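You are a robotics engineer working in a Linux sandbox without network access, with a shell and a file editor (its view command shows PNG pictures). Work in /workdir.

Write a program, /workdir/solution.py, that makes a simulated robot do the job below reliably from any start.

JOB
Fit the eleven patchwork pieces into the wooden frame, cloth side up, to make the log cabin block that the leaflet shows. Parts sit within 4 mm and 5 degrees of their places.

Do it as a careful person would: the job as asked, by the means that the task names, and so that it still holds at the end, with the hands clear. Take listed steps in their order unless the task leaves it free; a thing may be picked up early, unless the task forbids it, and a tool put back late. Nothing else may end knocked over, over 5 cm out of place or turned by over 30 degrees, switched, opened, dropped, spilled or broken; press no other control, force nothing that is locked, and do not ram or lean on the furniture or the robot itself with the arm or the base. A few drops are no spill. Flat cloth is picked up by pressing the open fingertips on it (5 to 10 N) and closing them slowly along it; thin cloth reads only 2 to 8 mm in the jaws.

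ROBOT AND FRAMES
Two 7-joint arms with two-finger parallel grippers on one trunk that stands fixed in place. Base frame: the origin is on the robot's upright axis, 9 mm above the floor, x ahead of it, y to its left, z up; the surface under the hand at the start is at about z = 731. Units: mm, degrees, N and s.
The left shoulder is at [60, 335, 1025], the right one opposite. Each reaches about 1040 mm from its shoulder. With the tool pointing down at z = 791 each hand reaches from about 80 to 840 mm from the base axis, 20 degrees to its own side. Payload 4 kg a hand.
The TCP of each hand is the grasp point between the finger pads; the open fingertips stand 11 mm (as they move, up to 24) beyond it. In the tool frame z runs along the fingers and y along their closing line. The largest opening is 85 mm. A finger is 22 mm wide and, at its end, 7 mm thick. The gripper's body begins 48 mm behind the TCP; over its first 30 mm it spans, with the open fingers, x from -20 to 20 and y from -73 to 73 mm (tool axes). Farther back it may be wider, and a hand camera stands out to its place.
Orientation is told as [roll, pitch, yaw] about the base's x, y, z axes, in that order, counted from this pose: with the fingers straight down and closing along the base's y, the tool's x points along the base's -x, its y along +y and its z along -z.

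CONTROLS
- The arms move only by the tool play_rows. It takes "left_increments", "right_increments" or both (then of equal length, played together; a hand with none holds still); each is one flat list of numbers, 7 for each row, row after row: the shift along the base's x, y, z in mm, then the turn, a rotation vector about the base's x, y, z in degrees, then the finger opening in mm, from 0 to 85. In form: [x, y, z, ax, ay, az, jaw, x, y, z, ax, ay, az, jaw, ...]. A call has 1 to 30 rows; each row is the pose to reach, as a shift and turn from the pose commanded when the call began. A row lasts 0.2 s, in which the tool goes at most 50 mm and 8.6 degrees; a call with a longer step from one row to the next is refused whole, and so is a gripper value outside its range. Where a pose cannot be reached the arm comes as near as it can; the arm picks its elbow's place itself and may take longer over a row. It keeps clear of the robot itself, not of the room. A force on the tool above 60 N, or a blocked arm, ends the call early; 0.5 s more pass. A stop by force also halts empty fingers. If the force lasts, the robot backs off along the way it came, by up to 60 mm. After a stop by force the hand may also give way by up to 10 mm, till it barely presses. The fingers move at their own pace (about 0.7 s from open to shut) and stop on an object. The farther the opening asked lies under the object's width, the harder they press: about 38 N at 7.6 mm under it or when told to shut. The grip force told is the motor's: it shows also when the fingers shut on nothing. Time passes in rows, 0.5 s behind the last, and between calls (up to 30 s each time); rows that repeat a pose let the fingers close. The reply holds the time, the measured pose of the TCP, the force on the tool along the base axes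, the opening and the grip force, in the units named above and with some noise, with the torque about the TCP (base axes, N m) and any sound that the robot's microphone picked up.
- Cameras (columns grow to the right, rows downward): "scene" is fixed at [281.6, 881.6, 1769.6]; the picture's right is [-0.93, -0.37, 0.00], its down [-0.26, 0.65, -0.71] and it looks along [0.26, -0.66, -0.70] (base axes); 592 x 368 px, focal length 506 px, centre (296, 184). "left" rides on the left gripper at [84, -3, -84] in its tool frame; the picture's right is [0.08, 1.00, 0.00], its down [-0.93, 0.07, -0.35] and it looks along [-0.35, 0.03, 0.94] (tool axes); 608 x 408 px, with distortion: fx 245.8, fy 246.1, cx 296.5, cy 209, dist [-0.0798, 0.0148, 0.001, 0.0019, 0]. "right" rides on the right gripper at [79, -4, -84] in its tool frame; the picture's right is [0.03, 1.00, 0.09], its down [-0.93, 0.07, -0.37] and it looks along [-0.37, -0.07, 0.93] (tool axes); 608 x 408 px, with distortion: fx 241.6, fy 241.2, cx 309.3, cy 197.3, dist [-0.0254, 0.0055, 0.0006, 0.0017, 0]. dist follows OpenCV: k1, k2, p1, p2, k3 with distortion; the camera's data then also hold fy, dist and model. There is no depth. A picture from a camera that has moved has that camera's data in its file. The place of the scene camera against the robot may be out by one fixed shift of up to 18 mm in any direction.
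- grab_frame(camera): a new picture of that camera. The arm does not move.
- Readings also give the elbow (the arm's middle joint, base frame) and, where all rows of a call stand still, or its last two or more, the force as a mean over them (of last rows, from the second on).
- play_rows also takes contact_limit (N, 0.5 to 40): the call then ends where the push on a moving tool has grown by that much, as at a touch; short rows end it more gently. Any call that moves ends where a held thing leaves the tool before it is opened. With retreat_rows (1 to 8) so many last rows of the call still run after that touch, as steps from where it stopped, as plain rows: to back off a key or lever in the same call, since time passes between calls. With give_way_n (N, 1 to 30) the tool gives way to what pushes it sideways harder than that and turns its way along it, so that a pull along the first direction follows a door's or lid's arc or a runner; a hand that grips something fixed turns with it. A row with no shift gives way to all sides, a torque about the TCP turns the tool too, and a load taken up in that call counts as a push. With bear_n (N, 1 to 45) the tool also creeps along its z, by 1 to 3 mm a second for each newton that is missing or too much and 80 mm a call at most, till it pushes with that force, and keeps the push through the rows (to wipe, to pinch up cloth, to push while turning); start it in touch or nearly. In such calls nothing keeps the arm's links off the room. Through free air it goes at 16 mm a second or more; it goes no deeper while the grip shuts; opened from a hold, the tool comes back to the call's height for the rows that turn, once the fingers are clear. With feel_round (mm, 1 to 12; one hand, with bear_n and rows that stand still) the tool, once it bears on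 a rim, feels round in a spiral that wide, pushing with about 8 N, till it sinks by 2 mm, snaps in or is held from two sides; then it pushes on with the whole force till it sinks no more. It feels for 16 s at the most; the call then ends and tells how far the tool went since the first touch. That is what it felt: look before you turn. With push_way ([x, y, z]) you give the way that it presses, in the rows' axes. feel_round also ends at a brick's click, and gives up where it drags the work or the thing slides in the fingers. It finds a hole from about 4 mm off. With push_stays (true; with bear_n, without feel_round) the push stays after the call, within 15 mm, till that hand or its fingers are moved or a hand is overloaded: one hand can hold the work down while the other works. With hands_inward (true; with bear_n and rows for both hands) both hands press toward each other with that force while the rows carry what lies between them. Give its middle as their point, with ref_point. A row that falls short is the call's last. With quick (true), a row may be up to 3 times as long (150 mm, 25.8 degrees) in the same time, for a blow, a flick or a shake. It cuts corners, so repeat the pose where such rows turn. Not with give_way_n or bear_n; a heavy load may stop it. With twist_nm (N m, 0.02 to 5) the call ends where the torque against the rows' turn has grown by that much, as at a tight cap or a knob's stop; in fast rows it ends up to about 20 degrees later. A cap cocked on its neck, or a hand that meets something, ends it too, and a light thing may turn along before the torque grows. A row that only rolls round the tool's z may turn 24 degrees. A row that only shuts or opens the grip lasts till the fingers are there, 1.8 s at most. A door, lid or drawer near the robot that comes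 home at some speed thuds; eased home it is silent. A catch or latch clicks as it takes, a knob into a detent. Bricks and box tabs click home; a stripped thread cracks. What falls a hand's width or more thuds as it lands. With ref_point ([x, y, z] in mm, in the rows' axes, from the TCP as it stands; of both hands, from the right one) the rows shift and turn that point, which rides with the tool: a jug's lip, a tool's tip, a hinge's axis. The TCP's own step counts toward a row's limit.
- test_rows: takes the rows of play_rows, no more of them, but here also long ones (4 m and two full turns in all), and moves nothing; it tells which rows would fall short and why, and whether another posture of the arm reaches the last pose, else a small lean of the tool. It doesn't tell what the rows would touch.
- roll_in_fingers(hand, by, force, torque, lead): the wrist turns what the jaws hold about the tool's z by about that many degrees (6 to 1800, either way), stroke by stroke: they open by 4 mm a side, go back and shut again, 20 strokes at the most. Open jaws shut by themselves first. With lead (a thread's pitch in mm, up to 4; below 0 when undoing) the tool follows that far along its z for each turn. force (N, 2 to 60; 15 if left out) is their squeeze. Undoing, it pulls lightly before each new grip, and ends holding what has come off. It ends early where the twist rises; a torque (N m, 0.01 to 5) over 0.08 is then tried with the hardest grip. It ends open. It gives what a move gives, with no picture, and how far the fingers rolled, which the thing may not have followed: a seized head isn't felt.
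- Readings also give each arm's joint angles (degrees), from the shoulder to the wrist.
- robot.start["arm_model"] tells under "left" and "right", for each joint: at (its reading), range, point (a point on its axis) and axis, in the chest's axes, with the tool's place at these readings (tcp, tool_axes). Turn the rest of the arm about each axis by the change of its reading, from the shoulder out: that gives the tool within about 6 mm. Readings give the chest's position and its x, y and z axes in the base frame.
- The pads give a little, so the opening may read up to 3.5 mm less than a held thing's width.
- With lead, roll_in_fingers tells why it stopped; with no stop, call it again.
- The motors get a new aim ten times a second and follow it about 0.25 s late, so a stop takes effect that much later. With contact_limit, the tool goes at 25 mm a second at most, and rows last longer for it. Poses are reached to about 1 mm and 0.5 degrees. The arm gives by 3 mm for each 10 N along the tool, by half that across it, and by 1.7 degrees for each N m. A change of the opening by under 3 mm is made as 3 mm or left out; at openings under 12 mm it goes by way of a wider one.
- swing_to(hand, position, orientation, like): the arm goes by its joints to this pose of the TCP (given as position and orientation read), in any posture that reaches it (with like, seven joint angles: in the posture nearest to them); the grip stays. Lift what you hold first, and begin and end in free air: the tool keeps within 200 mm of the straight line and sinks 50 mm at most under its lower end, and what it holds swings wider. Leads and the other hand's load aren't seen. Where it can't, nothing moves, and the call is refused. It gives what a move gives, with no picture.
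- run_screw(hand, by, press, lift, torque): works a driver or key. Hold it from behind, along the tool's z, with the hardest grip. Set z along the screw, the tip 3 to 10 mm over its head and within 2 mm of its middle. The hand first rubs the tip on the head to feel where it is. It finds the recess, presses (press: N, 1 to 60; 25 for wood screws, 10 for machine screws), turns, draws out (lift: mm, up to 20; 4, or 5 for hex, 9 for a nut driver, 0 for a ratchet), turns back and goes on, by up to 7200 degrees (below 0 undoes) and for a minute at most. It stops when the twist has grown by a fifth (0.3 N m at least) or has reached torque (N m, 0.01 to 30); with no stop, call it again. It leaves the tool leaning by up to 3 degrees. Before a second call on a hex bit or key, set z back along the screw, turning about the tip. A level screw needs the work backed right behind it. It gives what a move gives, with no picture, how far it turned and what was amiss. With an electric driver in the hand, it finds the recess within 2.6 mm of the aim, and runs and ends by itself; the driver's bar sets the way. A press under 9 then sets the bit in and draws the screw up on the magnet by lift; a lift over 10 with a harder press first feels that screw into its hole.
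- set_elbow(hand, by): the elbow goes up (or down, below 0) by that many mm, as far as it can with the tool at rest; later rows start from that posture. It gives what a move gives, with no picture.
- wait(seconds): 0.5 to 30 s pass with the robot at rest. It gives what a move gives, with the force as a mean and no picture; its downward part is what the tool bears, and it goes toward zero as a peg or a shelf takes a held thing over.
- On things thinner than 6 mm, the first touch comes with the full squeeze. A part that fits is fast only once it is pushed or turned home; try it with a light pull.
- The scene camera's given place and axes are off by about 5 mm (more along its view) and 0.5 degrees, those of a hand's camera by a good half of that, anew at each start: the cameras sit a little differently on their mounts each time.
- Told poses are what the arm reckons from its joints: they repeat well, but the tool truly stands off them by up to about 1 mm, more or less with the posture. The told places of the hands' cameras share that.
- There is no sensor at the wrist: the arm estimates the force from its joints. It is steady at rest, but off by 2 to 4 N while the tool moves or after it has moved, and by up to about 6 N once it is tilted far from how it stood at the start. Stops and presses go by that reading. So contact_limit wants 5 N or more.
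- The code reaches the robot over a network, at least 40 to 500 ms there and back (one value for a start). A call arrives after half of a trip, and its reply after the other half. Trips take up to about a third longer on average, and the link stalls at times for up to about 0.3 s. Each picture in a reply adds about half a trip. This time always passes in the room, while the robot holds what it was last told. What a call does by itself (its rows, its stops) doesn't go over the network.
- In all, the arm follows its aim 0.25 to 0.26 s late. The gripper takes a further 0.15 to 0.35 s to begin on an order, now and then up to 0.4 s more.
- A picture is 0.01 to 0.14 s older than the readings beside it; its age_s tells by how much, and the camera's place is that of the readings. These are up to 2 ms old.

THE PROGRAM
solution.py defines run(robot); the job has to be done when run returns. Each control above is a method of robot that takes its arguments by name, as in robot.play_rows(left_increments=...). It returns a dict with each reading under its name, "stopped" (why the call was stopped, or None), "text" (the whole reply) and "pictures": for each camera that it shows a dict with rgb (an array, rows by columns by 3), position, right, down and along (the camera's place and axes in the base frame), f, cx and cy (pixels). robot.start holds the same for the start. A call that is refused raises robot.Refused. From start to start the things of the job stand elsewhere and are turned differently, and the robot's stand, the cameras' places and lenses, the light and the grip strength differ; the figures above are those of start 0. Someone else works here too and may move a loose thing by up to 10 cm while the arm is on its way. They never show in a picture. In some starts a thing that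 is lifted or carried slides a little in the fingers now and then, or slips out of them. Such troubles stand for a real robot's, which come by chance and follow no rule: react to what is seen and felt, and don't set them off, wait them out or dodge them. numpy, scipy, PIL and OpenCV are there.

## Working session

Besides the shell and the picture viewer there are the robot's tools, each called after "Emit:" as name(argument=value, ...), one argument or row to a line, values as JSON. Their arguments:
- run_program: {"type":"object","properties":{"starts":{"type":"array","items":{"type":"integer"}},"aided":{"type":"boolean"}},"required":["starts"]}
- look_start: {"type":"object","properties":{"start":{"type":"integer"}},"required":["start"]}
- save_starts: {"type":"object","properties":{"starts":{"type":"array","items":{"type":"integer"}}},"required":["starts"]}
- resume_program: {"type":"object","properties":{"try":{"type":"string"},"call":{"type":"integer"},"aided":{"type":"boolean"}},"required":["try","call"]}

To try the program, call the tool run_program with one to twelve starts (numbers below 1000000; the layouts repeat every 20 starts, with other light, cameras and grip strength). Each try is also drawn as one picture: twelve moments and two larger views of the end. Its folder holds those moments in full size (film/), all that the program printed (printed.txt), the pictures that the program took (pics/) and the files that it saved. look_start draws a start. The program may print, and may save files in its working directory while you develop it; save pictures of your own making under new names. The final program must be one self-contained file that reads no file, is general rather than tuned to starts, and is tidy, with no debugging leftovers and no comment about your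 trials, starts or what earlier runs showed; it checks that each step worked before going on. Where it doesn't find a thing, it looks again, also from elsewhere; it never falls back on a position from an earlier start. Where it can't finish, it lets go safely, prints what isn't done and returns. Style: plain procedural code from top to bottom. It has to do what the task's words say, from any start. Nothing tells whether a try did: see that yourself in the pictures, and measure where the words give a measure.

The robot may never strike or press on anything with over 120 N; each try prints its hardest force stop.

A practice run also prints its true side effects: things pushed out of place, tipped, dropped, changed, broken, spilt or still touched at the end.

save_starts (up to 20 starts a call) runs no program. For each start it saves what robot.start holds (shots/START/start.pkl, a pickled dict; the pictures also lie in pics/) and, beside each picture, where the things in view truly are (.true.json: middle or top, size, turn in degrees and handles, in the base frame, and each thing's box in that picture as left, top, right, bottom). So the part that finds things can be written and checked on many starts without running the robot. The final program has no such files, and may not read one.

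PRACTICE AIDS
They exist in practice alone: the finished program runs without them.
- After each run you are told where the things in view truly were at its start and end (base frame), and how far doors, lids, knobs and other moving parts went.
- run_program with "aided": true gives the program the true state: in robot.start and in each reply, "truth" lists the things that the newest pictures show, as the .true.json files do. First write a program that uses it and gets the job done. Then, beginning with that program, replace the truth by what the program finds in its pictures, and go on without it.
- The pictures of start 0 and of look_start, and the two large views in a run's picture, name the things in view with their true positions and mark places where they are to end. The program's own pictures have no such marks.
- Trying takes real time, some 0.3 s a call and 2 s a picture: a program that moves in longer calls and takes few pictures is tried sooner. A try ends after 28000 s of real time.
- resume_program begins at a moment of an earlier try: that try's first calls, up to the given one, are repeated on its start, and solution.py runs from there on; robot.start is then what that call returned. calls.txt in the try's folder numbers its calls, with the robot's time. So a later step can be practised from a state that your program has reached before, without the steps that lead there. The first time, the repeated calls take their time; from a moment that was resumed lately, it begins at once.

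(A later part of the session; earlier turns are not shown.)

```bash
cd /workdir && ls dev runs | head -100 && cat dev/p1.py
```

```text
dev:
a.py
b.py
base.py
build.py
dbg.py
ed.py
geo.py
lib.py
m_left0.png
m_left1.png
m_right0.png
m_right1.png
m_scene0.png
m_scene1.png
mont.py
p1.py
p2.py
p3.py
p4.py
p5.py
p6.py
p7.py
p8.py
t1.py
t2.py
t3.py
t4.py
t5.py
t6.py
trail.py
v.png
x0.py
x1.py

runs:
002_start0
003_start0
004_start0
004_start7
005_start0
005_start14
005_start21
005_start22
005_start23
005_start24
005_start27
005_start30
005_start31
005_start8
007_start3
007_start7
008_start18
008_start42
009_start3
010_start12
011_start12
012_start12
012_start3
012_start7
"""Fit the eleven patchwork pieces into the frame, as the leaflet shows.

Poses are 4 x 4 matrices in the base frame, in mm. The frame's and the board's
own axes are x away from the robot, y to its left and z up; a piece's are x
along its length and z out of its cloth side.
"""
from itertools import product
from types import SimpleNamespace

import cv2
import numpy as np
from scipy.optimize import least_squares
from scipy.spatial import ConvexHull
from scipy.spatial.transform import Rotation

HANDS = ("left", "right")
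SIDE = {"left": 1.0, "right": -1.0}
OTHER = {"left": "right", "right": "left"}
DOWN = np.diag([-1.0, 1.0, -1.0, 1.0])
WRIST = 309.5           # from the wrist's bend to the TCP
STRETCH = 729.0         # farthest usable distance of the wrist from the shoulder
TABLE_GUESS = 740.0


class Stuck(Exception):
    """A step cannot be done."""


# ---------------------------------------------------------------- geometry

def shift(x=0.0, y=0.0, z=0.0):
    pose = np.eye(4)
    pose[:3, 3] = x, y, z
    return pose


def turn(x=0.0, y=0.0, z=0.0):
    """The pose that turns by a rotation vector given in degrees."""
    pose = np.eye(4)
    pose[:3, :3] = cv2.Rodrigues(np.radians([float(x), float(y), float(z)]))[0]
    return pose


def inverse(pose):
    back = np.eye(4)
    back[:3, :3] = pose[:3, :3].T
    back[:3, 3] = -pose[:3, :3].T @ pose[:3, 3]
    return back


def carried(pose, points):
    """Points given in the axes of a pose, in the axes that the pose is given in."""
    return np.asarray(points, float) @ pose[:3, :3].T + pose[:3, 3]


def turn_vector(pose):
    return Rotation.from_matrix(pose[:3, :3]).as_rotvec(degrees=True)


def heading(vector):
    return np.degrees(np.arctan2(vector[1], vector[0]))


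def wrapped(angle, period=360.0):
    return (angle + period / 2) % period - period / 2


def tool_pose(position, yaw, lean=(0.0, 0.0)):
    return shift(*position) @ turn(*lean) @ turn(z=yaw) @ DOWN


def lean_and_yaw(pose):
    """Split a tool pose into a lean (a level rotation vector) and a yaw."""
    up = -pose[:3, 2]
    axis = np.array([-up[1], up[0]])
    sine = np.linalg.norm(axis)
    lean = axis / max(sine, 1e-9) * np.degrees(np.arctan2(sine, up[2]))
    return lean, heading(-(turn(*-lean) @ pose)[:3, 0])


def tip_reach(opening):
    """How far the fingertips stand beyond the TCP."""
    return float(np.interp(opening, [0, 15, 32, 45, 60, 72, 85], [24.3, 24.6, 23.7, 22.0, 19.1, 15.8, 11.3]))


# ------------------------------------------------------------------ motion

def measured(job, hand):
    pose = shift(*job.reading[hand + "_position"])
    pose[:3, :3] = Rotation.from_euler("xyz", job.reading[hand + "_orientation"], degrees=True).as_matrix()
    return pose @ DOWN


def arm_line(job, hand, pose):
    """From the shoulder to the wrist."""
    return pose[:3, 3] - WRIST * pose[:3, 2] - job.shoulder[hand]


def winding(job, hand, pose):
    """The tool's yaw against the arm, 0 to 360: the last joint cannot pass through 0."""
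    return (lean_and_yaw(pose)[1] - heading(arm_line(job, hand, pose))) % 360


def in_reach(job, hand, pose, spare=0.0):
    return (330 < np.linalg.norm(arm_line(job, hand, pose)) < STRETCH - spare
            and 14 < winding(job, hand, pose) < 346)


def leaned_into_reach(job, hand, pose, spare=8.0, about=None, least=0):
    """The pose, leaning toward the shoulder (about the TCP or another point) as little as the arm needs."""
    line = arm_line(job, hand, pose)
    axis = np.array([line[1], -line[0]]) / np.hypot(*line[:2])
    pivot = shift(*(pose[:3, 3] if about is None else about))
    for angle in range(min(least, 54), 55):
        leaned = pivot @ turn(*axis * angle) @ inverse(pivot) @ pose
        if np.linalg.norm(arm_line(job, hand, leaned)) < STRETCH - spare:
            break
    return leaned


def play(job, hand, poses, jaw=None, **options):
    """Go through the poses, one row each. Tells whether the last one was reached."""
    if jaw is not None:
        job.jaw[hand] = float(np.clip(jaw, 0, 85))
    for first in range(0, len(poses), 30):
        aim, part, rows = job.aim[hand], poses[first:first + 30], []
        for pose in part:
            rows += [*(pose[:3, 3] - aim[:3, 3]), *turn_vector(pose @ inverse(aim)), job.jaw[hand]]
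        job.reading = job.robot.play_rows(**{hand + "_increments": [float(v) for v in rows]}, **options)
        job.robot.trail.append((job.reading['time'], hand, part, job.jaw[hand], job.reading[hand + '_joint angles'], job.reading[hand + '_elbow'], job.reading[hand + '_wrist_force'], job.reading['stopped'], measured(job, hand)))  # DBG
        actual, aim = measured(job, hand), part[-1]
        gap, twist = actual[:3, 3] - aim[:3, 3], turn_vector(inverse(aim) @ actual)
        if job.reading["stopped"] or np.linalg.norm(gap) > 5 or np.linalg.norm(twist) > 2.5:
            job.aim[hand] = actual
            return False
        # The robot does not tell its commanded pose, so our copy is drawn toward the readings.
        gap *= 1.0 if np.linalg.norm(gap) > 1.7 else 0.2
        twist *= 1.0 if np.linalg.norm(twist) > 0.9 else 0.2
        job.aim[hand] = shift(*gap) @ aim @ turn(*twist)
    return True


def straight(start, end, step=30.0, swing=6.0):
    """Poses along the straight way from one pose to another, the first one left out."""
    way, twist = end[:3, 3] - start[:3, 3], turn_vector(inverse(start) @ end)
    count = max(1, int(np.ceil(max(np.linalg.norm(way) / step, np.linalg.norm(twist) / swing))))
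    return [shift(*way * k / count) @ start @ turn(*twist * k / count) for k in range(1, count + 1)]


def move(job, hand, *stations, step=30.0, swing=6.0, rest=0, **options):
    """Go straight from station to station, and rest at the last one for some rows."""
    poses = [job.aim[hand]]
    for station in stations:
        poses += straight(poses[-1], station, step, swing)
    return play(job, hand, poses[1:] + poses[-1:] * rest, **options)


def sweep(job, hand, start, wound, end):
    """Poses from start (where the tool's winding is as given) to end, the way round that the wrist allows."""
    (lean0, yaw0), (lean1, yaw1) = lean_and_yaw(start), lean_and_yaw(end)
    spin = (winding(job, hand, end) - wound
            + wrapped(heading(arm_line(job, hand, end)) - heading(arm_line(job, hand, start))))
    spin += wrapped(yaw1 - yaw0 - spin)
    way = end[:3, 3] - start[:3, 3]
    count = int(np.ceil(max(np.linalg.norm(way) / 32, np.hypot(spin, np.linalg.norm(lean1 - lean0)) / 6.5, 1)))
    pace = np.array([0.3, 0.7] + [1.0] * max(count - 2, 0) + [0.7, 0.3])
    poses = [start]
    for part in np.cumsum(pace) / pace.sum():
        pose = tool_pose(start[:3, 3] + part * way, yaw0 + part * spin, lean0 + part * (lean1 - lean0))
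        poses += straight(poses[-1], leaned_into_reach(job, hand, pose, 0.0), 45.0, 8.0)
    return poses[1:]


def present_winding(job, hand):
    told = 180 - SIDE[hand] * job.reading[hand + "_joint angles"][6]
    return told + wrapped(winding(job, hand, job.aim[hand]) - told)


def viewpoint(job, hand, target, distance, yaw, lean=0):
    """The tool pose from which the hand's camera sees a point clear of the fingers."""
    sighted = carried(job.mount[hand], distance * np.array([0.0, -0.22, 0.975]))
    return leaned_into_reach(job, hand, tool_pose(target, yaw) @ shift(*-sighted), 10.0, target, lean)


def camera_pose(picture):
    pose = shift(*picture["position"])
    left, _, right = np.linalg.svd(np.array([picture["right"], picture["down"], picture["along"]], float).T)
    pose[:3, :3] = left @ right
    return pose
```

```bash
cd /workdir && cat dev/p2.py
```

```text
# ---------------------------------------------------------------- pictures

CORNERS = np.array(list(product((-1.0, 1.0), repeat=3)))


def block(low, high):
    """The eight corners of an upright box."""
    return np.where(CORNERS < 0, low, high).astype(float)


def gripper_hulls(opening):
    """Convex parts, in the tool's axes, that together hold all that a hand camera sees of its gripper."""
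    tip, half = tip_reach(opening), opening / 2
    hulls = [np.vstack([block([-32, -36, -72], [32, 36, -62]), block([-20, -36, -62], [20, 36, -50])])]
    for side in (np.array([1, 1, 1]), np.array([1, -1, 1])):
        end = block([-11, half, tip], [11, half + 8, tip])
        back = block([-9, half, tip - 38], [9, half + 14, tip - 8])
        root = block([-13, half, tip - 44], [13, half + 15, tip - 36])
        joint = block([-17, half, tip - 58], [17, half + 28, tip - 44])
        knuckle = block([-20, 4, -80], [20, 52 + half / 2, -66])
        hulls += [np.vstack([end, back, root]) * side, np.vstack([joint, knuckle]) * side]
    return hulls


def eye_pose(job, view):
    return view.told @ job.fix[view.hand]


def project(job, view, points):
    """Pixels of points of the base frame; far outside the picture for what the camera cannot see."""
    local = carried(inverse(eye_pose(job, view)), points)
    depth = np.maximum(local[..., 2], 1e-3)
    x, y = local[..., 0] / depth, local[..., 1] / depth
    k1, k2, p1, p2, k3 = view.dist
    inside = x * x + y * y < view.widest
    square = np.minimum(x * x + y * y, view.widest)
    gain = 1 + square * (k1 + square * (k2 + square * k3))
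    column = x * gain + inside * (2 * p1 * x * y + p2 * (square + 2 * x * x))
    row = y * gain + inside * (p1 * (square + 2 * y * y) + 2 * p2 * x * y)
    return np.clip(np.stack([column, row], -1) * view.focal + view.centre, -3000, 3000)


def sampled(image, pixels):
    flat = pixels.reshape(-1, pixels.shape[-2], 2).astype(np.float32)
    return cv2.remap(image, flat, None, cv2.INTER_LINEAR).reshape(pixels.shape[:-1] + image.shape[2:])


def tones(rgb):
    """Logarithmic brightness, redness and yellowness: shade and colour casts only shift them."""
    red, green, blue = np.moveaxis(np.log(np.maximum(rgb, 0) + 8.0), -1, 0)
    light = np.log(rgb @ np.float32([0.3, 0.55, 0.15]) + 8.0)
    return np.stack([light, red - green, (red + green) / 2 - blue], -1).astype(np.float32)


def make_view(job, hand, picture, opening):
    """A hand camera's picture with its lens, its place, and where the gripper leaves it clear."""
    view = SimpleNamespace(
        hand=hand, told=camera_pose(picture), rgb=picture["rgb"].astype(np.float32),
        focal=np.array([picture["f"], picture.get("fy", picture["f"])]),
        centre=np.array([picture["cx"], picture["cy"]]), dist=np.array(picture.get("dist", np.zeros(5)), float))
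    view.tool = view.told @ inverse(job.mount[hand])
    lens = np.array([[view.focal[0], 0, view.centre[0]], [0, view.focal[1], view.centre[1]], [0, 0, 1]])
    pixels = np.dstack(np.indices(view.rgb.shape[:2], np.float32)[::-1])
    rays = cv2.undistortPoints(pixels.reshape(-1, 1, 2), lens, view.dist).reshape(pixels.shape)
    view.widest = 1.05 * float((rays ** 2).sum(-1).max())
    hidden = np.zeros((1000, 1000), np.uint8)
    for hull in gripper_hulls(opening):
        local = carried(inverse(job.mount[hand] @ job.fix[hand]), hull)
        spots = 500 + 250 * local[:, :2] / np.maximum(local[:, 2:], 2.0)
        cv2.fillConvexPoly(hidden, cv2.convexHull(np.round(spots).astype(np.int32)), 1)
    hidden = cv2.dilate(sampled(hidden, 500 + 250 * rays), np.ones((5, 5), np.uint8))
    view.clear = 1 - hidden.astype(np.float32)
    return view


def look(job, hand):
    picture = job.robot.grab_frame(camera=hand)["pictures"][hand]
    return make_view(job, hand, picture, job.reading[hand + "_opening"])


def behind(eye, points, boxes):
    """Which points are hidden from the eye by any of the boxes (pose, half sizes)."""
    hidden = np.zeros(points.shape[:-1], bool)
    for pose, half in boxes:
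        start = carried(inverse(pose), eye)
        way = carried(inverse(pose), points) - start
        way[np.abs(way) < 1e-9] = 1e-9
        one, two = (-half - start) / way, (half - start) / way
        enter, leave = np.minimum(one, two).max(-1), np.maximum(one, two).min(-1)
        hidden |= (enter < leave) & (enter < 1) & (leave > 0)
    return hidden


def plane_grid(pose, half_x, half_y, pitch):
    """Points on a pose's xy plane; rows run along its y, columns along its x."""
    x, y = np.meshgrid(np.arange(-half_x, half_x + 0.01, pitch), np.arange(-half_y, half_y + 0.01, pitch))
    return carried(pose, np.stack([x, y, np.zeros_like(x)], -1))


def flattened(job, view, grid):
    """The picture's colours at the points of a grid, and where they are seen at all."""
    pixels = project(job, view, grid)
    return sampled(view.rgb, pixels), sampled(view.clear, pixels) > 0.99


def oblong(size, half_x, half_y, angle):
    """A kernel that is 1 within a turned rectangle; all lengths in pixels."""
    y, x = np.mgrid[-size:size + 1, -size:size + 1]
    cos, sin = np.cos(np.radians(angle)), np.sin(np.radians(angle))
    inside = np.minimum(half_x - np.abs(cos * x + sin * y), half_y - np.abs(cos * y - sin * x))
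    return np.clip(inside + 0.5, 0, 1).astype(np.float32)


def mean_under(image, kernel):
    return cv2.filter2D(image, -1, kernel / kernel.sum(), borderType=cv2.BORDER_CONSTANT)


# ------------------------------------------------------------ edge fitting

FINE = 0.25             # pixels between the samples across an edge


def rim_walls(half_x, half_y, top, foot, pitch, facing=1.0):
    """Short stretches of the four walls of a rectangle: rows of top point, half stretch, outward way, drop."""
    walls = []
    for out in ([1, 0, 0], [0, 1, 0], [-1, 0, 0], [0, -1, 0]):
        out = np.array(out, float)
        along = np.array([-out[1], out[0], 0])
        distance, length = (half_x, half_y - 2) if out[0] else (half_y, half_x - 2)
        count = max(2, round(2 * length / pitch))
        for place in (np.arange(count) + 0.5) * 2 * length / count - length:
            walls.append([out * distance + along * place + [0, 0, top], along * length / count,
                          out * facing, [0, 0, foot - top]])
    return np.array(walls)


def edge_profile(job, view, pose, walls, span, boxes):
    """For each wall in sight, how well the picture shows it at each shift across its expected place."""
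    eye = eye_pose(job, view)[:3, 3]
    top = carried(pose, walls[:, 0])
    along, out, drop = (walls[:, k] @ pose[:3, :3].T for k in (1, 2, 3))
    facing = ((eye - top) * out).sum(1) > 0
    outline = top + drop * facing[:, None]
    line = project(job, view, outline[:, None] + along[:, None] * np.linspace(-1, 1, 15)[:, None])
    middle, tangent = line[:, 7], line[:, -1] - line[:, 0]
    length = np.linalg.norm(tangent, axis=1)
    normal = tangent[:, ::-1] * [1, -1] / np.maximum(length, 1e-6)[:, None]
    normal *= np.sign(((project(job, view, outline + out) - middle) * normal).sum(1))[:, None]
    width = ((middle - project(job, view, top)) * normal).sum(1)
    probes = np.stack([np.full(len(top), 3.0), -width - 3.0], 1)
    probes = line[:, ::7, None] + normal[:, None, None] * probes[:, None, :, None]
    seen = (length > 2) & (sampled(view.clear, probes).min((1, 2)) > 0.99)
    ends = along[:, None] * np.array([-1, 0, 1])[:, None]
    seen &= ~behind(eye, top[:, None] + ends, boxes).any(1)
    if not seen.any():
        return None
    footless = behind(eye, outline[:, None] + ends, boxes).any(1)[seen]
    line, normal, width = line[seen], normal[seen], width[seen]
    steps = np.arange(-span - 4, span + 4 + FINE / 2, FINE)
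    rise, changes, insides = 0.0, [], []
    for back in (np.where(footless, width, 0), width):
        pixels = line[:, :, None] + normal[:, None, None] * (steps - back[:, None])[:, None, :, None]
        colours = cv2.GaussianBlur(np.sort(sampled(view.rgb, pixels), axis=1)[:, 2:9].mean(1), (17, 1), 3.0)
        clear = cv2.erode(sampled(view.clear, pixels[:, ::7]).min(1), np.ones((1, 21), np.uint8))[:, 16:-16] > 0.99
        step = (colours[:, 18:-14] - colours[:, 14:-18]) / np.sqrt(colours.mean((1, 2), keepdims=True) + 8)
        rise = rise + np.linalg.norm(step - 0.75 * step.mean(-1, keepdims=True), axis=-1)
        insides.append(tones(colours[:, 8:-24]) - job.grey[view.hand])
        changes.append((tones(colours[:, 24:-8]) - tones(colours[:, 8:-24])) * clear[..., None])
    peak = np.zeros(rise.shape, bool)
    peak[:, 1:-1] = (rise[:, 1:-1] >= rise[:, :-2]) & (rise[:, 1:-1] > rise[:, 2:])
    hue = np.linalg.norm(changes[0][..., 1:], axis=-1)
    strength = 1.5 * hue + 0.5 * np.abs(changes[0][..., 0]) + 0.5 * np.abs(changes[1][..., 0])
    return SimpleNamespace(
        view=view, index=np.flatnonzero(seen), points=carried(inverse(pose), outline[seen]), normal=normal,
        level=(line[:, 7] * normal).sum(1), shifts=steps[16:-16], strength=strength, peak=peak,
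        outer=changes[0], inner=changes[1], insides=insides, width=width)


def edge_profiles(job, views, pose, walls, span, boxes=()):
    return [profile for profile in (edge_profile(job, view, pose, walls, span, boxes) for view in views) if profile]


def misfit(job, profile, pose):
    """How far, in pixels across them, the walls of a thing at this pose lie from where the profiles were taken."""
    return (project(job, profile.view, carried(pose, profile.points)) * profile.normal).sum(-1) - profile.level


def best_shifts(profile, around=0.0, within=np.inf):
    """The shift with the strongest edge for each wall, and how much it is to be trusted (0 to 1)."""
    strength = profile.strength * profile.peak * (np.abs(profile.shifts - np.reshape(around, (-1, 1))) <= within)
    return profile.shifts[strength.argmax(1)], np.clip((strength.max(1) - 0.05) / 0.17, 0, 1)


def nudged(pose, step):
    """A pose shifted (mm) and turned about its own middle (degrees) along the base's axes."""
    return shift(*pose[:3, 3] + step[:3]) @ turn(*step[3:6]) @ shift(*-pose[:3, 3]) @ pose


def softened(errors, scale):
    """Errors whose squares grow only slowly beyond the scale, so that false edges count little."""
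    return np.sign(errors) * scale * np.sqrt(np.log1p((errors / scale) ** 2))


def slopes(job, profile, pose):
    """Pixels by which each wall shifts for a unit of each of the six nudges."""
    return np.stack([misfit(job, profile, nudged(pose, step)) for step in np.eye(6)]) - misfit(job, profile, pose)


def voted(job, pose, profiles, steps):
    """The pose, nudged by the one of the steps that lays its walls on the strongest edges."""
    votes = np.zeros(len(steps))
    for profile in profiles:
        worth = profile.peak * profile.strength ** 2 / (profile.strength ** 2 + 0.05)
        worth = np.pad(cv2.GaussianBlur(worth, (21, 1), 4.0), ((0, 0), (1, 1)))
        columns = np.round((steps @ slopes(job, profile, pose) - profile.shifts[0]) / FINE).astype(int) + 1
        votes += worth[np.arange(len(worth)), np.clip(columns, 0, worth.shape[1] - 1)].sum(1)
    return nudged(pose, steps[(votes - 1e-4 * np.abs(steps).sum(1)).argmax()])


def level_steps(far, angle, count=9):
    """A lattice of nudges along the table and about the upright."""
    spread = np.linspace(-1, 1, 2 * count + 1)
    return np.array([(far * x, far * y, 0, 0, 0, angle * a) for x, y, a in product(spread, spread, spread[1::2])])


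def snapped(job, pose, profiles, stiffness, within=2.0):
    """The pose that fits the edges near it best; stiffness says how little each nudge may be used."""
    if not profiles:
        return pose
    matrix = np.hstack([slopes(job, profile, pose) for profile in profiles]).T
    present = [misfit(job, profile, pose) for profile in profiles]
    found = [best_shifts(profile, now, within) for profile, now in zip(profiles, present)]
    wanted = np.concatenate([shifts for shifts, _ in found]) - np.concatenate(present)
    trust, step = np.concatenate([trust for _, trust in found]), np.zeros(6)
    for scale in (within, within / 2, 0.6, 0.5, 0.5):
        weights = trust / (1 + ((matrix @ step - wanted) / scale) ** 2)
        step = np.linalg.solve(matrix.T * weights @ matrix + np.diag(np.square(stiffness)), matrix.T * weights @ wanted)
    return nudged(pose, step)


def support(job, pose, profiles, within=2.0):
    """For each wall in sight: its number, and how clearly an edge lies where the pose has it (0 to 1)."""
    index, clear = [np.zeros(0, int)], [np.zeros(0)]
    for profile in profiles:
        expected = misfit(job, profile, pose)
        shifts, trust = best_shifts(profile, expected, within)
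        index.append(profile.index)
        clear.append(trust * (1 - (0.8 * (shifts - expected) / within) ** 2))
    return np.concatenate(index), np.concatenate(clear)


LEVEL = np.array([0.2, 0.2, 100, 100, 100, 0.2])
LEANING = np.array([0.2, 0.2, 1.5, 0.8, 0.8, 0.2])


# --------------------------------------------------------------- the frame

# Sizes in units of a piece's width.
OUTER, INNER, RIM, FLOOR, THICK = 117 / 32, 97 / 32, 14 / 32, 5 / 32, 0.5


def frame_walls(unit, empty):
    walls = [rim_walls(OUTER * unit, OUTER * unit, RIM * unit, 0, 18)]
    if empty:
        walls.append(rim_walls(INNER * unit, INNER * unit, RIM * unit, FLOOR * unit, 18, -1))
    return np.vstack(walls)


def frame_profiles(job, views, pose, span, empty, boxes=()):
    """Edge profiles of the frame, keeping only changes of the kind that its walls make."""
    walls = frame_walls(job.unit, empty)
    profiles = edge_profiles(job, views, pose, walls, span, boxes)
    for profile in profiles:
        outside = (walls[profile.index, 0] * walls[profile.index, 2]).sum(1) > 0
        paler = profile.outer[..., 1] + profile.outer[..., 2] < 0
        dark_wall = np.sqrt(np.maximum(profile.outer[..., 0], 0) * np.maximum(-profile.inner[..., 0], 0))
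        profile.strength = np.where(outside[:, None], profile.strength * paler,
                                    dark_wall * (profile.width > 2.5)[:, None])
    return profiles


def grey_tone(view):
    """The tone that grey things have in this camera's pictures."""
    tone = tones(cv2.blur(view.rgb, (5, 5)))[view.clear > 0]
    grey = np.median(tone, 0)
    for _ in range(3):
        grey = np.median(tone[np.linalg.norm(tone[:, 1:] - grey[1:], axis=1) < 0.15], 0)
    return grey * np.float32([0, 1, 1])


def search_frame(job, views, height):
    """The frame's rough pose: a square band of brown with colour inside and none around. None if there is none."""
    pitch = 3.0
    grid = plane_grid(shift(620, 0, height + RIM * job.unit), 390, 600, pitch)
    brown, coloured, count = (np.zeros(grid.shape[:2], np.float32) for _ in range(3))
    for view in views:
        rgb, seen = flattened(job, view, grid)
        _, red, yellow = np.moveaxis(tones(rgb) - job.grey[view.hand], -1, 0)
        brown += seen * np.clip((np.minimum(red + 0.1, yellow) - 0.14) / 0.12, 0, 1) * (red < 2 * yellow)
        coloured += seen * np.clip((np.hypot(red, yellow) - 0.12) / 0.12, 0, 1)
        count += seen
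    brown, coloured = brown / np.maximum(count, 1), coloured / np.maximum(count, 1)
    best, pose = 0.6, None
    for angle in np.arange(-45, 45, 3.0):
        hole, square, around = (oblong(66, half / pitch, half / pitch, angle)
                                for half in job.unit * np.array([INNER, OUTER, OUTER + 0.6]))
        score = (0.6 * mean_under(brown, square - hole) + 0.4 * mean_under(coloured, hole)
                 - 0.6 * mean_under(brown, around - square))
        if score.max() > best:
            best, spot = score.max(), grid[np.unravel_index(score.argmax(), score.shape)]
            pose = shift(spot[0], spot[1], height) @ turn(z=angle)
    return pose


def calibrate(job, views, spans):
    """Fit the empty frame's pose and size, and how the hand cameras truly sit, to all these views of it.

    Gives the share of the frame's walls in sight that were found where the fit has them.
    """
    told = np.array([0.3, 0.3, 0.3, 3.0, 3.0, 3.0] * 2)
    for span in spans:
        profiles = frame_profiles(job, views, job.frame, span, span < 5)
        if not profiles:
            return 0.0
        found = [best_shifts(profile) for profile in profiles]
        frame, unit = job.frame, job.unit
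        start = [0.0] * 5 + [v for hand in HANDS for v in (*job.fix[hand][:3, 3], *turn_vector(job.fix[hand]))]

        def residuals(values):
            job.frame = nudged(frame, np.array([*values[:3], 0, 0, values[3]]))
            job.unit = unit + values[4]
            for hand, fix in zip(HANDS, (values[5:11], values[11:])):
                job.fix[hand] = shift(*fix[:3]) @ turn(*fix[3:])
            sized = job.frame @ np.diag([job.unit / unit] * 3 + [1])
            parts = [softened(misfit(job, p, sized) - shifts, span / 5) * trust
                     for p, (shifts, trust) in zip(profiles, found)]
            felt = [10 * (job.frame[2, 3] + FLOOR * job.unit - floor) for floor in job.felt.values()]
            return np.concatenate(parts + [values[5:] * told * max(1, span / 3), felt, [0.3 * values[4]]])

        residuals(least_squares(residuals, start, max_nfev=15).x)
    return np.mean(np.concatenate([(np.abs(misfit(job, p, job.frame) - shifts) < 1.5) & (trust > 0.2)
                                   for p, (shifts, trust) in zip(profiles, found)]))
```

```bash
cd /workdir && cat dev/p3.py
```

```text
# --------------------------------------------- the board and its surroundings

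BOARD = np.array([163.0, 378.0, 4.5])      # half sizes
PANEL = 52.0                               # half width of the leaflet's picture of the block from above

# Length in units, and redness and yellowness against grey, of each cloth.
CLOTHS = {
    "beige": (6, 0.14, 0.26), "orange": (5, 0.34, 0.62), "purple": (5, 0.29, -0.49),
    "blue": (4, -0.27, -0.58), "white": (4, -0.01, -0.03), "pink": (3, 0.29, 0.03),
    "teal": (3, -0.82, -0.43), "green": (2, -0.51, 0.12), "yellow": (2, 0.13, 0.83),
    "cream": (1, 0.04, 0.16), "red": (1, 1.11, 0.47),
}
LENGTH = {name: cloth[0] for name, cloth in CLOTHS.items()}


def likeness(name, tone):
    """How well tones (against grey) suit a cloth, 0 to 1. Its hue is held to more closely than its strength."""
    cloth = np.float32(CLOTHS[name][1:])
    strength = np.linalg.norm(cloth)
    along = tone[..., 1:] @ (cloth / strength)
    across = tone[..., 1:] @ (cloth[::-1] * np.float32([1, -1]) / strength)
    scale = np.maximum(along, strength) if strength > 0.4 else strength
    return np.exp(-0.5 * ((along - strength) / (0.06 + 0.25 * scale)) ** 2 - 0.5 * (across / (0.05 + 0.18 * scale)) ** 2)


def find_board(job, views):
    """The board under the frame, by the outer side of its red edge."""
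    pose, walls = job.frame, rim_walls(BOARD[0], BOARD[1], 0, -2 * BOARD[2], 25)
    for span in (16, 5):
        profiles = edge_profiles(job, views, pose, walls, span)
        for profile in profiles:
            profile.strength = np.maximum(-profile.outer[..., 1], 0)
        pose = snapped(job, voted(job, pose, profiles, level_steps(1.2 * span, 0.2 * span)), profiles, LEVEL)
    job.board = pose


def spirals():
    """All ways to lay the block: lists, from the outside in, of (length, middle, outward way) in units."""
    for quarter, sense in product(range(4), (1, -1)):
        low, high, places = np.array([-3.0, -3.0]), np.array([3.0, 3.0]), []
        for step in range(len(CLOTHS)):
            out = np.round(turn(z=90 * (quarter + sense * step))[:2, 0])
            size = high - low
            places.append((round(size @ np.abs(out[::-1])), (low + high) / 2 + out * (size - 1) / 2, out))
            low, high = low - np.minimum(out, 0), high - np.maximum(out, 0)
        yield places


def find_panel(job, views):
    """The leaflet's picture of the block from above: a dark square band on white, upright on the leaning sheet."""
    pitch, best, pose = 1.5, 0.25, None
    sheet = job.board @ shift(BOARD[0] + 30, 0, -2 * BOARD[2]) @ turn(y=-62)
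    grid = plane_grid(sheet @ shift(x=140), 190, 380, pitch)
    for view in views:
        rgb, seen = flattened(job, view, grid)
        light = tones(rgb)[..., 0]
        for half in PANEL * np.arange(0.88, 1.13, 0.03) / pitch:
            hole, square, around = (oblong(46, h, h, 0) for h in (half * INNER / OUTER, half, half + 3))
            score = mean_under(light, around - square) - mean_under(light, square - hole)
            score -= np.sqrt(np.abs(mean_under(light ** 2, square - hole) - mean_under(light, square - hole) ** 2))
            score *= mean_under(seen.astype(np.float32), around) > 0.999
            if score.max() > best:
                best, spot = score.max(), grid[np.unravel_index(score.argmax(), score.shape)]
                eye = eye_pose(job, view)[:3, 3]
                pose = sheet.copy()
                pose[:3, 3] = eye + (spot - eye) * PANEL / (half * pitch)
    if pose is None:
        return None
    for span in (5, 3, 2):
        profiles = edge_profiles(job, views, pose, rim_walls(PANEL, PANEL, 0, 0, 13), span)
        for profile in profiles:
            profile.strength = np.maximum(profile.outer[..., 0], 0)
        pose = snapped(job, pose, profiles, np.array([0.2, 0.2, 0.2, 3, 1, 0.3]), span)
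    return pose if support(job, pose, profiles)[1].mean() > 0.6 else None


def read_leaflet(job, views):
    """Note where the leaflet stands and which piece it shows where. Tells whether it could be read."""
    panel = find_panel(job, views)
    if panel is None:
        return False
    unit = PANEL / OUTER

    def tone_at(middle, half):
        grid = plane_grid(panel @ shift(*middle * unit), *half * unit, 1.0)
        shares = [(view, *flattened(job, view, grid)) for view in views]
        shares = [tones(rgb[seen].mean(0)) - job.grey[view.hand] for view, rgb, seen in shares if seen.all()]
        return np.mean(shares, 0) if shares else np.full(3, np.nan)

    margins = [tone_at(np.array(way) * (OUTER + 0.25), np.array([0.1, 0.1])) for way in ((0, 1), (0, -1), (-1, 0))]
    paper, readings = np.median(margins, 0), []
    for places in spirals():
        seen = [tone_at(middle, np.abs(out[::-1]) * (length - 1) / 2 + 0.3) - paper for length, middle, out in places]
        names = []
        for length in range(6, 0, -1):
            pair = [name for name in CLOTHS if LENGTH[name] == length]
            names += max((pair, pair[::-1]), key=lambda order: sum(map(likeness, order, seen[len(names):])))
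        readings.append((np.nan_to_num(np.mean(list(map(likeness, names, seen)))), names, places))
    readings.sort(key=lambda reading: -reading[0])
    job.dbg = [r[0] for r in readings[:2]]  # DBG
    if readings[0][0] < max(0.3, 1.3 * readings[1][0]):
        return False
    _, names, places = readings[0]
    job.places = {name: (middle, out) for name, (_, middle, out) in zip(names, places)}
    job.leaflet = (panel @ shift(82, 135, -20), np.array([150.0, 212.0, 20.0]))
    return True


def frame_boxes(job):
    """The floor and the four bars of the frame."""
    unit = job.unit
    bar = np.array([(OUTER - INNER) / 2, OUTER, RIM / 2]) * unit
    boxes = [(job.frame @ shift(z=FLOOR * unit / 2), np.array([INNER, INNER, FLOOR / 2]) * unit)]
    return boxes + [(job.frame @ turn(z=angle) @ shift((OUTER + INNER) / 2 * unit, 0, bar[2]), bar)
                    for angle in (0, 90, 180, 270)]


def piece_boxes(job, without=None):
    return [(piece.pose, piece.half) for name, piece in job.pieces.items() if name != without]


def fixed_boxes(job):
    """Table, board and frame."""
    table = (job.board @ shift(z=-2 * BOARD[2] - 50), np.array([900.0, 900.0, 50.0]))
    return [table, (job.board @ shift(z=-BOARD[2]), BOARD)] + frame_boxes(job)


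def find_clutter(job, views):
    """Note where other things stand beside the board: whatever no view shows as bare table."""
    pitch = 5.0
    grid = plane_grid(job.board @ shift(50, 0, -2 * BOARD[2]), 350, 700, pitch)
    bare, coloured = np.zeros(grid.shape[:2], bool), np.zeros(grid.shape[:2], bool)
    known = [(pose, half + 6) for pose, half in fixed_boxes(job)[1:] + piece_boxes(job) + [job.leaflet]]
    for view in views:
        rgb, seen = flattened(job, view, grid)
        seen &= ~behind(eye_pose(job, view)[:3, 3], grid, known)
        strength = np.linalg.norm((tones(rgb) - job.grey[view.hand])[..., 1:], axis=-1)
        bare |= seen & (strength < 0.22)
        coloured |= seen & (strength > 0.35)
    taken = cv2.morphologyEx((coloured & ~bare).astype(np.uint8), cv2.MORPH_OPEN, np.ones((7, 7), np.uint8))
    count, labels, stats, _ = cv2.connectedComponentsWithStats(taken)
    job.clutter = []
    for label in range(1, count):
        (x, y), (length, width), angle = cv2.minAreaRect(grid[labels == label][:, :2].astype(np.float32))
        height = 60.0 if stats[label, cv2.CC_STAT_AREA] * pitch ** 2 < 9000 else 350.0
        if min(length, width) > 1.6 * job.unit:
            job.clutter.append((shift(x, y, grid[0, 0, 2] + height / 2) @ turn(z=angle),
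                                np.array([length, width, height]) / 2))


# -------------------------------------------------------------- the pieces

def half_sizes(job, name, on_edge=False):
    across = (THICK, 1.0) if on_edge else (1.0, THICK)
    return np.array([LENGTH[name], *across]) * job.unit / 2


def heights(points, boxes):
    """The height of the highest top face of the boxes over or under each point."""
    highest = np.full(len(points), -np.inf)
    for pose, half in boxes:
        local, up = carried(inverse(pose), points), pose[2, :3]
        rise = (half[2] - local[:, 2]) / up[2]
        inside = (np.abs(local[:, :2] + rise[:, None] * up[:2]) <= half[:2]).all(1)
        highest = np.where(inside, np.maximum(highest, points[:, 2] + rise), highest)
    return highest


def settled(pose, half, boxes):
    """The pose in which a piece with its middle over the same spot rests on the boxes."""
    flat = shift(*pose[:2, 3]) @ turn(z=heading(pose[:3, 0]))
    x, y = np.meshgrid(np.linspace(-1, 1, 41) * (half[0] - 2), np.linspace(-1, 1, 17) * (half[1] - 2))
    underside, rest = np.stack([x.ravel(), y.ravel(), np.full(x.size, -half[2])], 1), flat
    for _ in range(2):
        ground = carried(rest, underside)
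        ground[:, 2] = heights(ground, boxes)
        if np.ptp(ground[:, 2]) < 0.1:
            return flat @ shift(z=ground[0, 2] + half[2])
        planes = ConvexHull(np.vstack([carried(inverse(flat), ground), [0, 0, 0]])).equations
        planes = planes[planes[:, 2] > 0.6]
        plane = planes[(planes[:, 3] / planes[:, 2]).argmax()]
        sine = np.hypot(*plane[:2])
        lean = np.array([-plane[1], plane[0]]) / max(sine, 1e-9) * np.degrees(np.arcsin(sine))
        rest = flat @ shift(z=(half[2] - plane[3]) / plane[2]) @ turn(*lean)
    return rest


def resting(pose, half, boxes):
    """The different ways in which a piece can rest on the boxes about here: level, or leaning on something."""
    poses = []
    for x, y in ((0, 0), (7, 0), (-7, 0), (0, 7), (0, -7)):
        rest = settled(pose @ shift(x, y), half, boxes)
        rest[:2, 3] = pose[:2, 3]
        if all(np.abs((carried(rest, CORNERS * half) - carried(other, CORNERS * half))[:, 2]).max() > 2.5
               for other in poses):
            poses.append(rest)
    return poses


def piece_walls(half):
    return rim_walls(half[0], half[1], half[2], -half[2], 12)


def piece_profiles(job, name, views, pose, half, span, boxes):
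    """Edge profiles of a piece, keeping the changes that have its colour on their inner side."""
    profiles = edge_profiles(job, views, pose, piece_walls(half), span, boxes)
    contrast = 0.6 + 3 * np.hypot(*CLOTHS[name][1:])
    for profile in profiles:
        inside, top = (likeness(name, tone) for tone in profile.insides)
        outside = likeness(name, profile.insides[0] + profile.outer)
        profile.strength *= np.clip(4 * top, 0.1, 1) * np.clip(1.6 + 2 * (inside - outside), 0.3, 1) / contrast
    return profiles


def conviction(job, name, views, pose, half, boxes):
    """How surely the views show the piece at this pose, 0 to 1: edges on all sides, and its colour on top."""
    index, clear = support(job, pose, piece_profiles(job, name, views, pose, half, 2.5, boxes))
    outward = piece_walls(half)[index, 2]
    sides = [clear[outward @ way > 0.5] for way in ((1, 0, 0), (-1, 0, 0), (0, 1, 0), (0, -1, 0))]
    sides = [side.mean() if len(side) else 0.35 for side in sides]
    colours = []
    for view, cell in product(views, np.arange(LENGTH[name]) - (LENGTH[name] - 1) / 2):
        grid = plane_grid(pose @ shift(cell * job.unit, 0, half[2]), job.unit / 2 - 3, half[1] - 3, 2.0)
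        rgb, seen = flattened(job, view, grid)
        if seen.mean() > 0.6 and not behind(eye_pose(job, view)[:3, 3], grid[::4, ::4], boxes).any():
            colours.append(likeness(name, tones(rgb[seen].mean(0)) - job.grey[view.hand]))
    job.why = (np.array(sides), np.array(colours))  # DBG
    return (np.mean(sides) + min(sides) / 2) / 1.5 * np.clip(2.5 * np.array(colours), 0, 1).mean() if colours else 0.0


def fit_from(job, name, views, pose, half, far):
    """The piece as the views show it within so many mm of a pose: pose, half sizes, conviction, whether level."""
    level = np.abs(pose[2, :2]) @ half[:2] < 1.0
    boxes = [(other, size - 1.0) for other, size in frame_boxes(job)[1:] + piece_boxes(job, name)
             if np.linalg.norm(other[:2, 3] - pose[:2, 3]) < half[0] + size.max() + 60]
    spots = carried(pose, np.array([[-1, 0, 0], [0, 0, 0], [1, 0, 0]]) * half)
    views = [view for view in views if sampled(view.clear, project(job, view, spots)).any()]
    views = sorted(views, key=lambda view: np.linalg.norm(view.told[:3, 3] - pose[:3, 3]))[:4]
    for reach in (far, 3.0) if views else ():
        span = np.ceil(1.2 * reach * views[0].focal[0] / np.linalg.norm(views[0].told[:3, 3] - pose[:3, 3])) + 2
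        profiles = piece_profiles(job, name, views, pose, half, span, boxes if reach < 7 else ())
        pose = voted(job, pose, profiles, level_steps(reach, min(18.0, 40 * reach / half[0])))
        pose = snapped(job, pose, profiles, LEVEL if level else LEANING)
    return SimpleNamespace(pose=pose, half=half, level=level, conviction=conviction(job, name, views, pose, half, boxes))


def fit_piece(job, name, views, guess, far=10.0, on_edge=False):
    """The best of the fits from all the ways in which the piece can rest near a guess."""
    half = half_sizes(job, name, on_edge)
    under = fixed_boxes(job) + [(p.pose, p.half) for other, p in job.pieces.items() if other != name and p.level]
    fits = [fit_from(job, name, views, pose, half, far) for pose in resting(guess, half, under)]
    for piece in fits:
        if not piece.level:
            piece.conviction *= 0.96
        elif abs(settled(piece.pose, half, under)[2, 3] - piece.pose[2, 3]) > 3:
            piece.conviction *= 0.85
    return max(fits, key=lambda piece: piece.conviction)


def outline_maps(job, views, grid, pitch):
    """Tones on a level grid and their changes along its columns and rows, mostly from the view most overhead."""
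    total, weights = np.zeros(grid.shape[:2] + (9,), np.float32), np.zeros(grid.shape[:2] + (1,), np.float32)
    for view in views:
        eye = eye_pose(job, view)[:3, 3]
        pixels = project(job, view, grid)
        seen = (sampled(view.clear, pixels) > 0.99) & ~behind(eye, grid, [job.leaflet])
        seen = cv2.erode(seen.astype(np.uint8), np.ones((5, 5), np.uint8))
        rgb = cv2.GaussianBlur(view.rgb, (0, 0), 0.4 * pitch * view.focal[0] / (eye[2] - grid[0, 0, 2]))
        tone = tones(sampled(rgb, pixels)) - job.grey[view.hand]
        distance = np.linalg.norm(grid - eye, axis=-1)
        weight = (seen * ((eye[2] - grid[..., 2]) / distance) ** 12 * (300 / distance) ** 4)[..., None]
        total += weight * np.dstack([tone, 2 * np.gradient(tone, axis=1), 2 * np.gradient(tone, axis=0)])
        weights += weight
    return np.split(total / np.maximum(weights, 1e-20), 3, axis=-1)


def likely_places(job, names, views, area, half_x, half_y, on_edge=False):
    """For each of the pieces, the few poses within an area at which outlines and colours suit it best."""
    pitch = job.unit / 16
    wide, tall = half_sizes(job, names[0], on_edge)[1:]
    grid = plane_grid(area @ shift(z=2 * tall), half_x, half_y, pitch)
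    tone, by_column, by_row = outline_maps(job, views, grid, pitch)
    size = tone.shape[1::-1]
    colour = {name: np.clip(2.5 * likeness(name, cv2.GaussianBlur(tone, (0, 0), 0.3 * wide / pitch)), 0, 1)
              for name in names}
    best = {name: np.zeros(tone.shape[:2] + (2,), np.float32) for name in names}

    def moved(image, way):
        return cv2.warpAffine(image, np.float32([[1, 0, -way[0]], [0, 1, -way[1]]]), size, flags=cv2.INTER_NEAREST)

    def edges(normal, half_length):
        change = by_column * np.float32(normal[0]) + by_row * np.float32(normal[1])
        change = mean_under(change, oblong(8, 0.5, half_length, heading(normal)))
        change = np.sqrt(change ** 2 @ np.float32([1, 2, 2]))
        return cv2.dilate(change / (change + 0.12), np.ones((2, 2), np.uint8))

    for angle in np.arange(0, 180, 3.0):
        along, across = turn(z=angle)[:2, :2].T
        flanks, ends = edges(across, 7), edges(along, wide / pitch - 1)
        flanks = np.sqrt(moved(flanks, across * wide / pitch) * moved(flanks, -across * wide / pitch))
        for name in names:
            length = LENGTH[name]
            cells = flanks * colour[name]
            score = np.mean([moved(cells, along * (16 * k - 8 * (length - 1))) for k in range(length)], 0)
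            score *= np.sqrt(moved(ends, along * 8 * length) * moved(ends, -along * 8 * length))
            better = score > best[name][..., 0]
            best[name][better] = np.stack([score[better], np.full(better.sum(), angle)], 1)
    places = {name: [] for name in names}
    for name in names:
        score = best[name][..., 0].copy()
        while len(places[name]) < 4 and score.max() > max(0.06, 0.45 * best[name][..., 0].max()):
            row, column = np.unravel_index(score.argmax(), score.shape)
            angle = heading(area[:3, 0]) + best[name][row, column, 1]
            places[name].append(shift(*grid[row, column]) @ turn(z=angle) @ shift(z=-tall))
            cv2.circle(score, (int(column), int(row)), 7, 0, -1)
    return places


SURE = 0.72


def search_pieces(job, names, views, area, half_x, half_y, on_edge=False):
    """Look for these pieces in an area and note those that are found. Gives the doubtful finds, the best first."""
    found = []
    for name, guesses in likely_places(job, names, views, area, half_x, half_y, on_edge).items():
        for guess in guesses:
            found.append((name, fit_piece(job, name, views, guess, on_edge=on_edge)))
            if found[-1][1].conviction > 0.88:
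                break
    job.dbg = found  # DBG
    found.sort(key=lambda entry: -entry[1].conviction - 0.03 * LENGTH[entry[0]])
    for name, piece in found:
        if piece.conviction > SURE and unclaimed(job, name, piece):
            job.pieces[name] = piece
    return [(name, piece) for name, piece in found if piece.conviction > 0.25 and unclaimed(job, name, piece)]


def unclaimed(job, name, piece):
    """Whether a piece is still missing, and no other one is known to lie where it seems to."""
    core = carried(piece.pose, np.linspace([4 - piece.half[0], 0, 0], [piece.half[0] - 4, 0, 0], 20))
    return name not in job.pieces and clearance(core, piece_boxes(job)).min() > 0


def clearance(points, boxes):
    """How far each point is from the nearest of the boxes; below zero inside one."""
    nearest = np.full(np.shape(points)[:-1], np.inf)
    for pose, half in boxes:
        beyond = np.abs(carried(inverse(pose), points)) - half
        nearest = np.minimum(nearest, np.linalg.norm(np.maximum(beyond, 0), axis=-1) + np.minimum(beyond.max(-1), 0))
    return nearest
```

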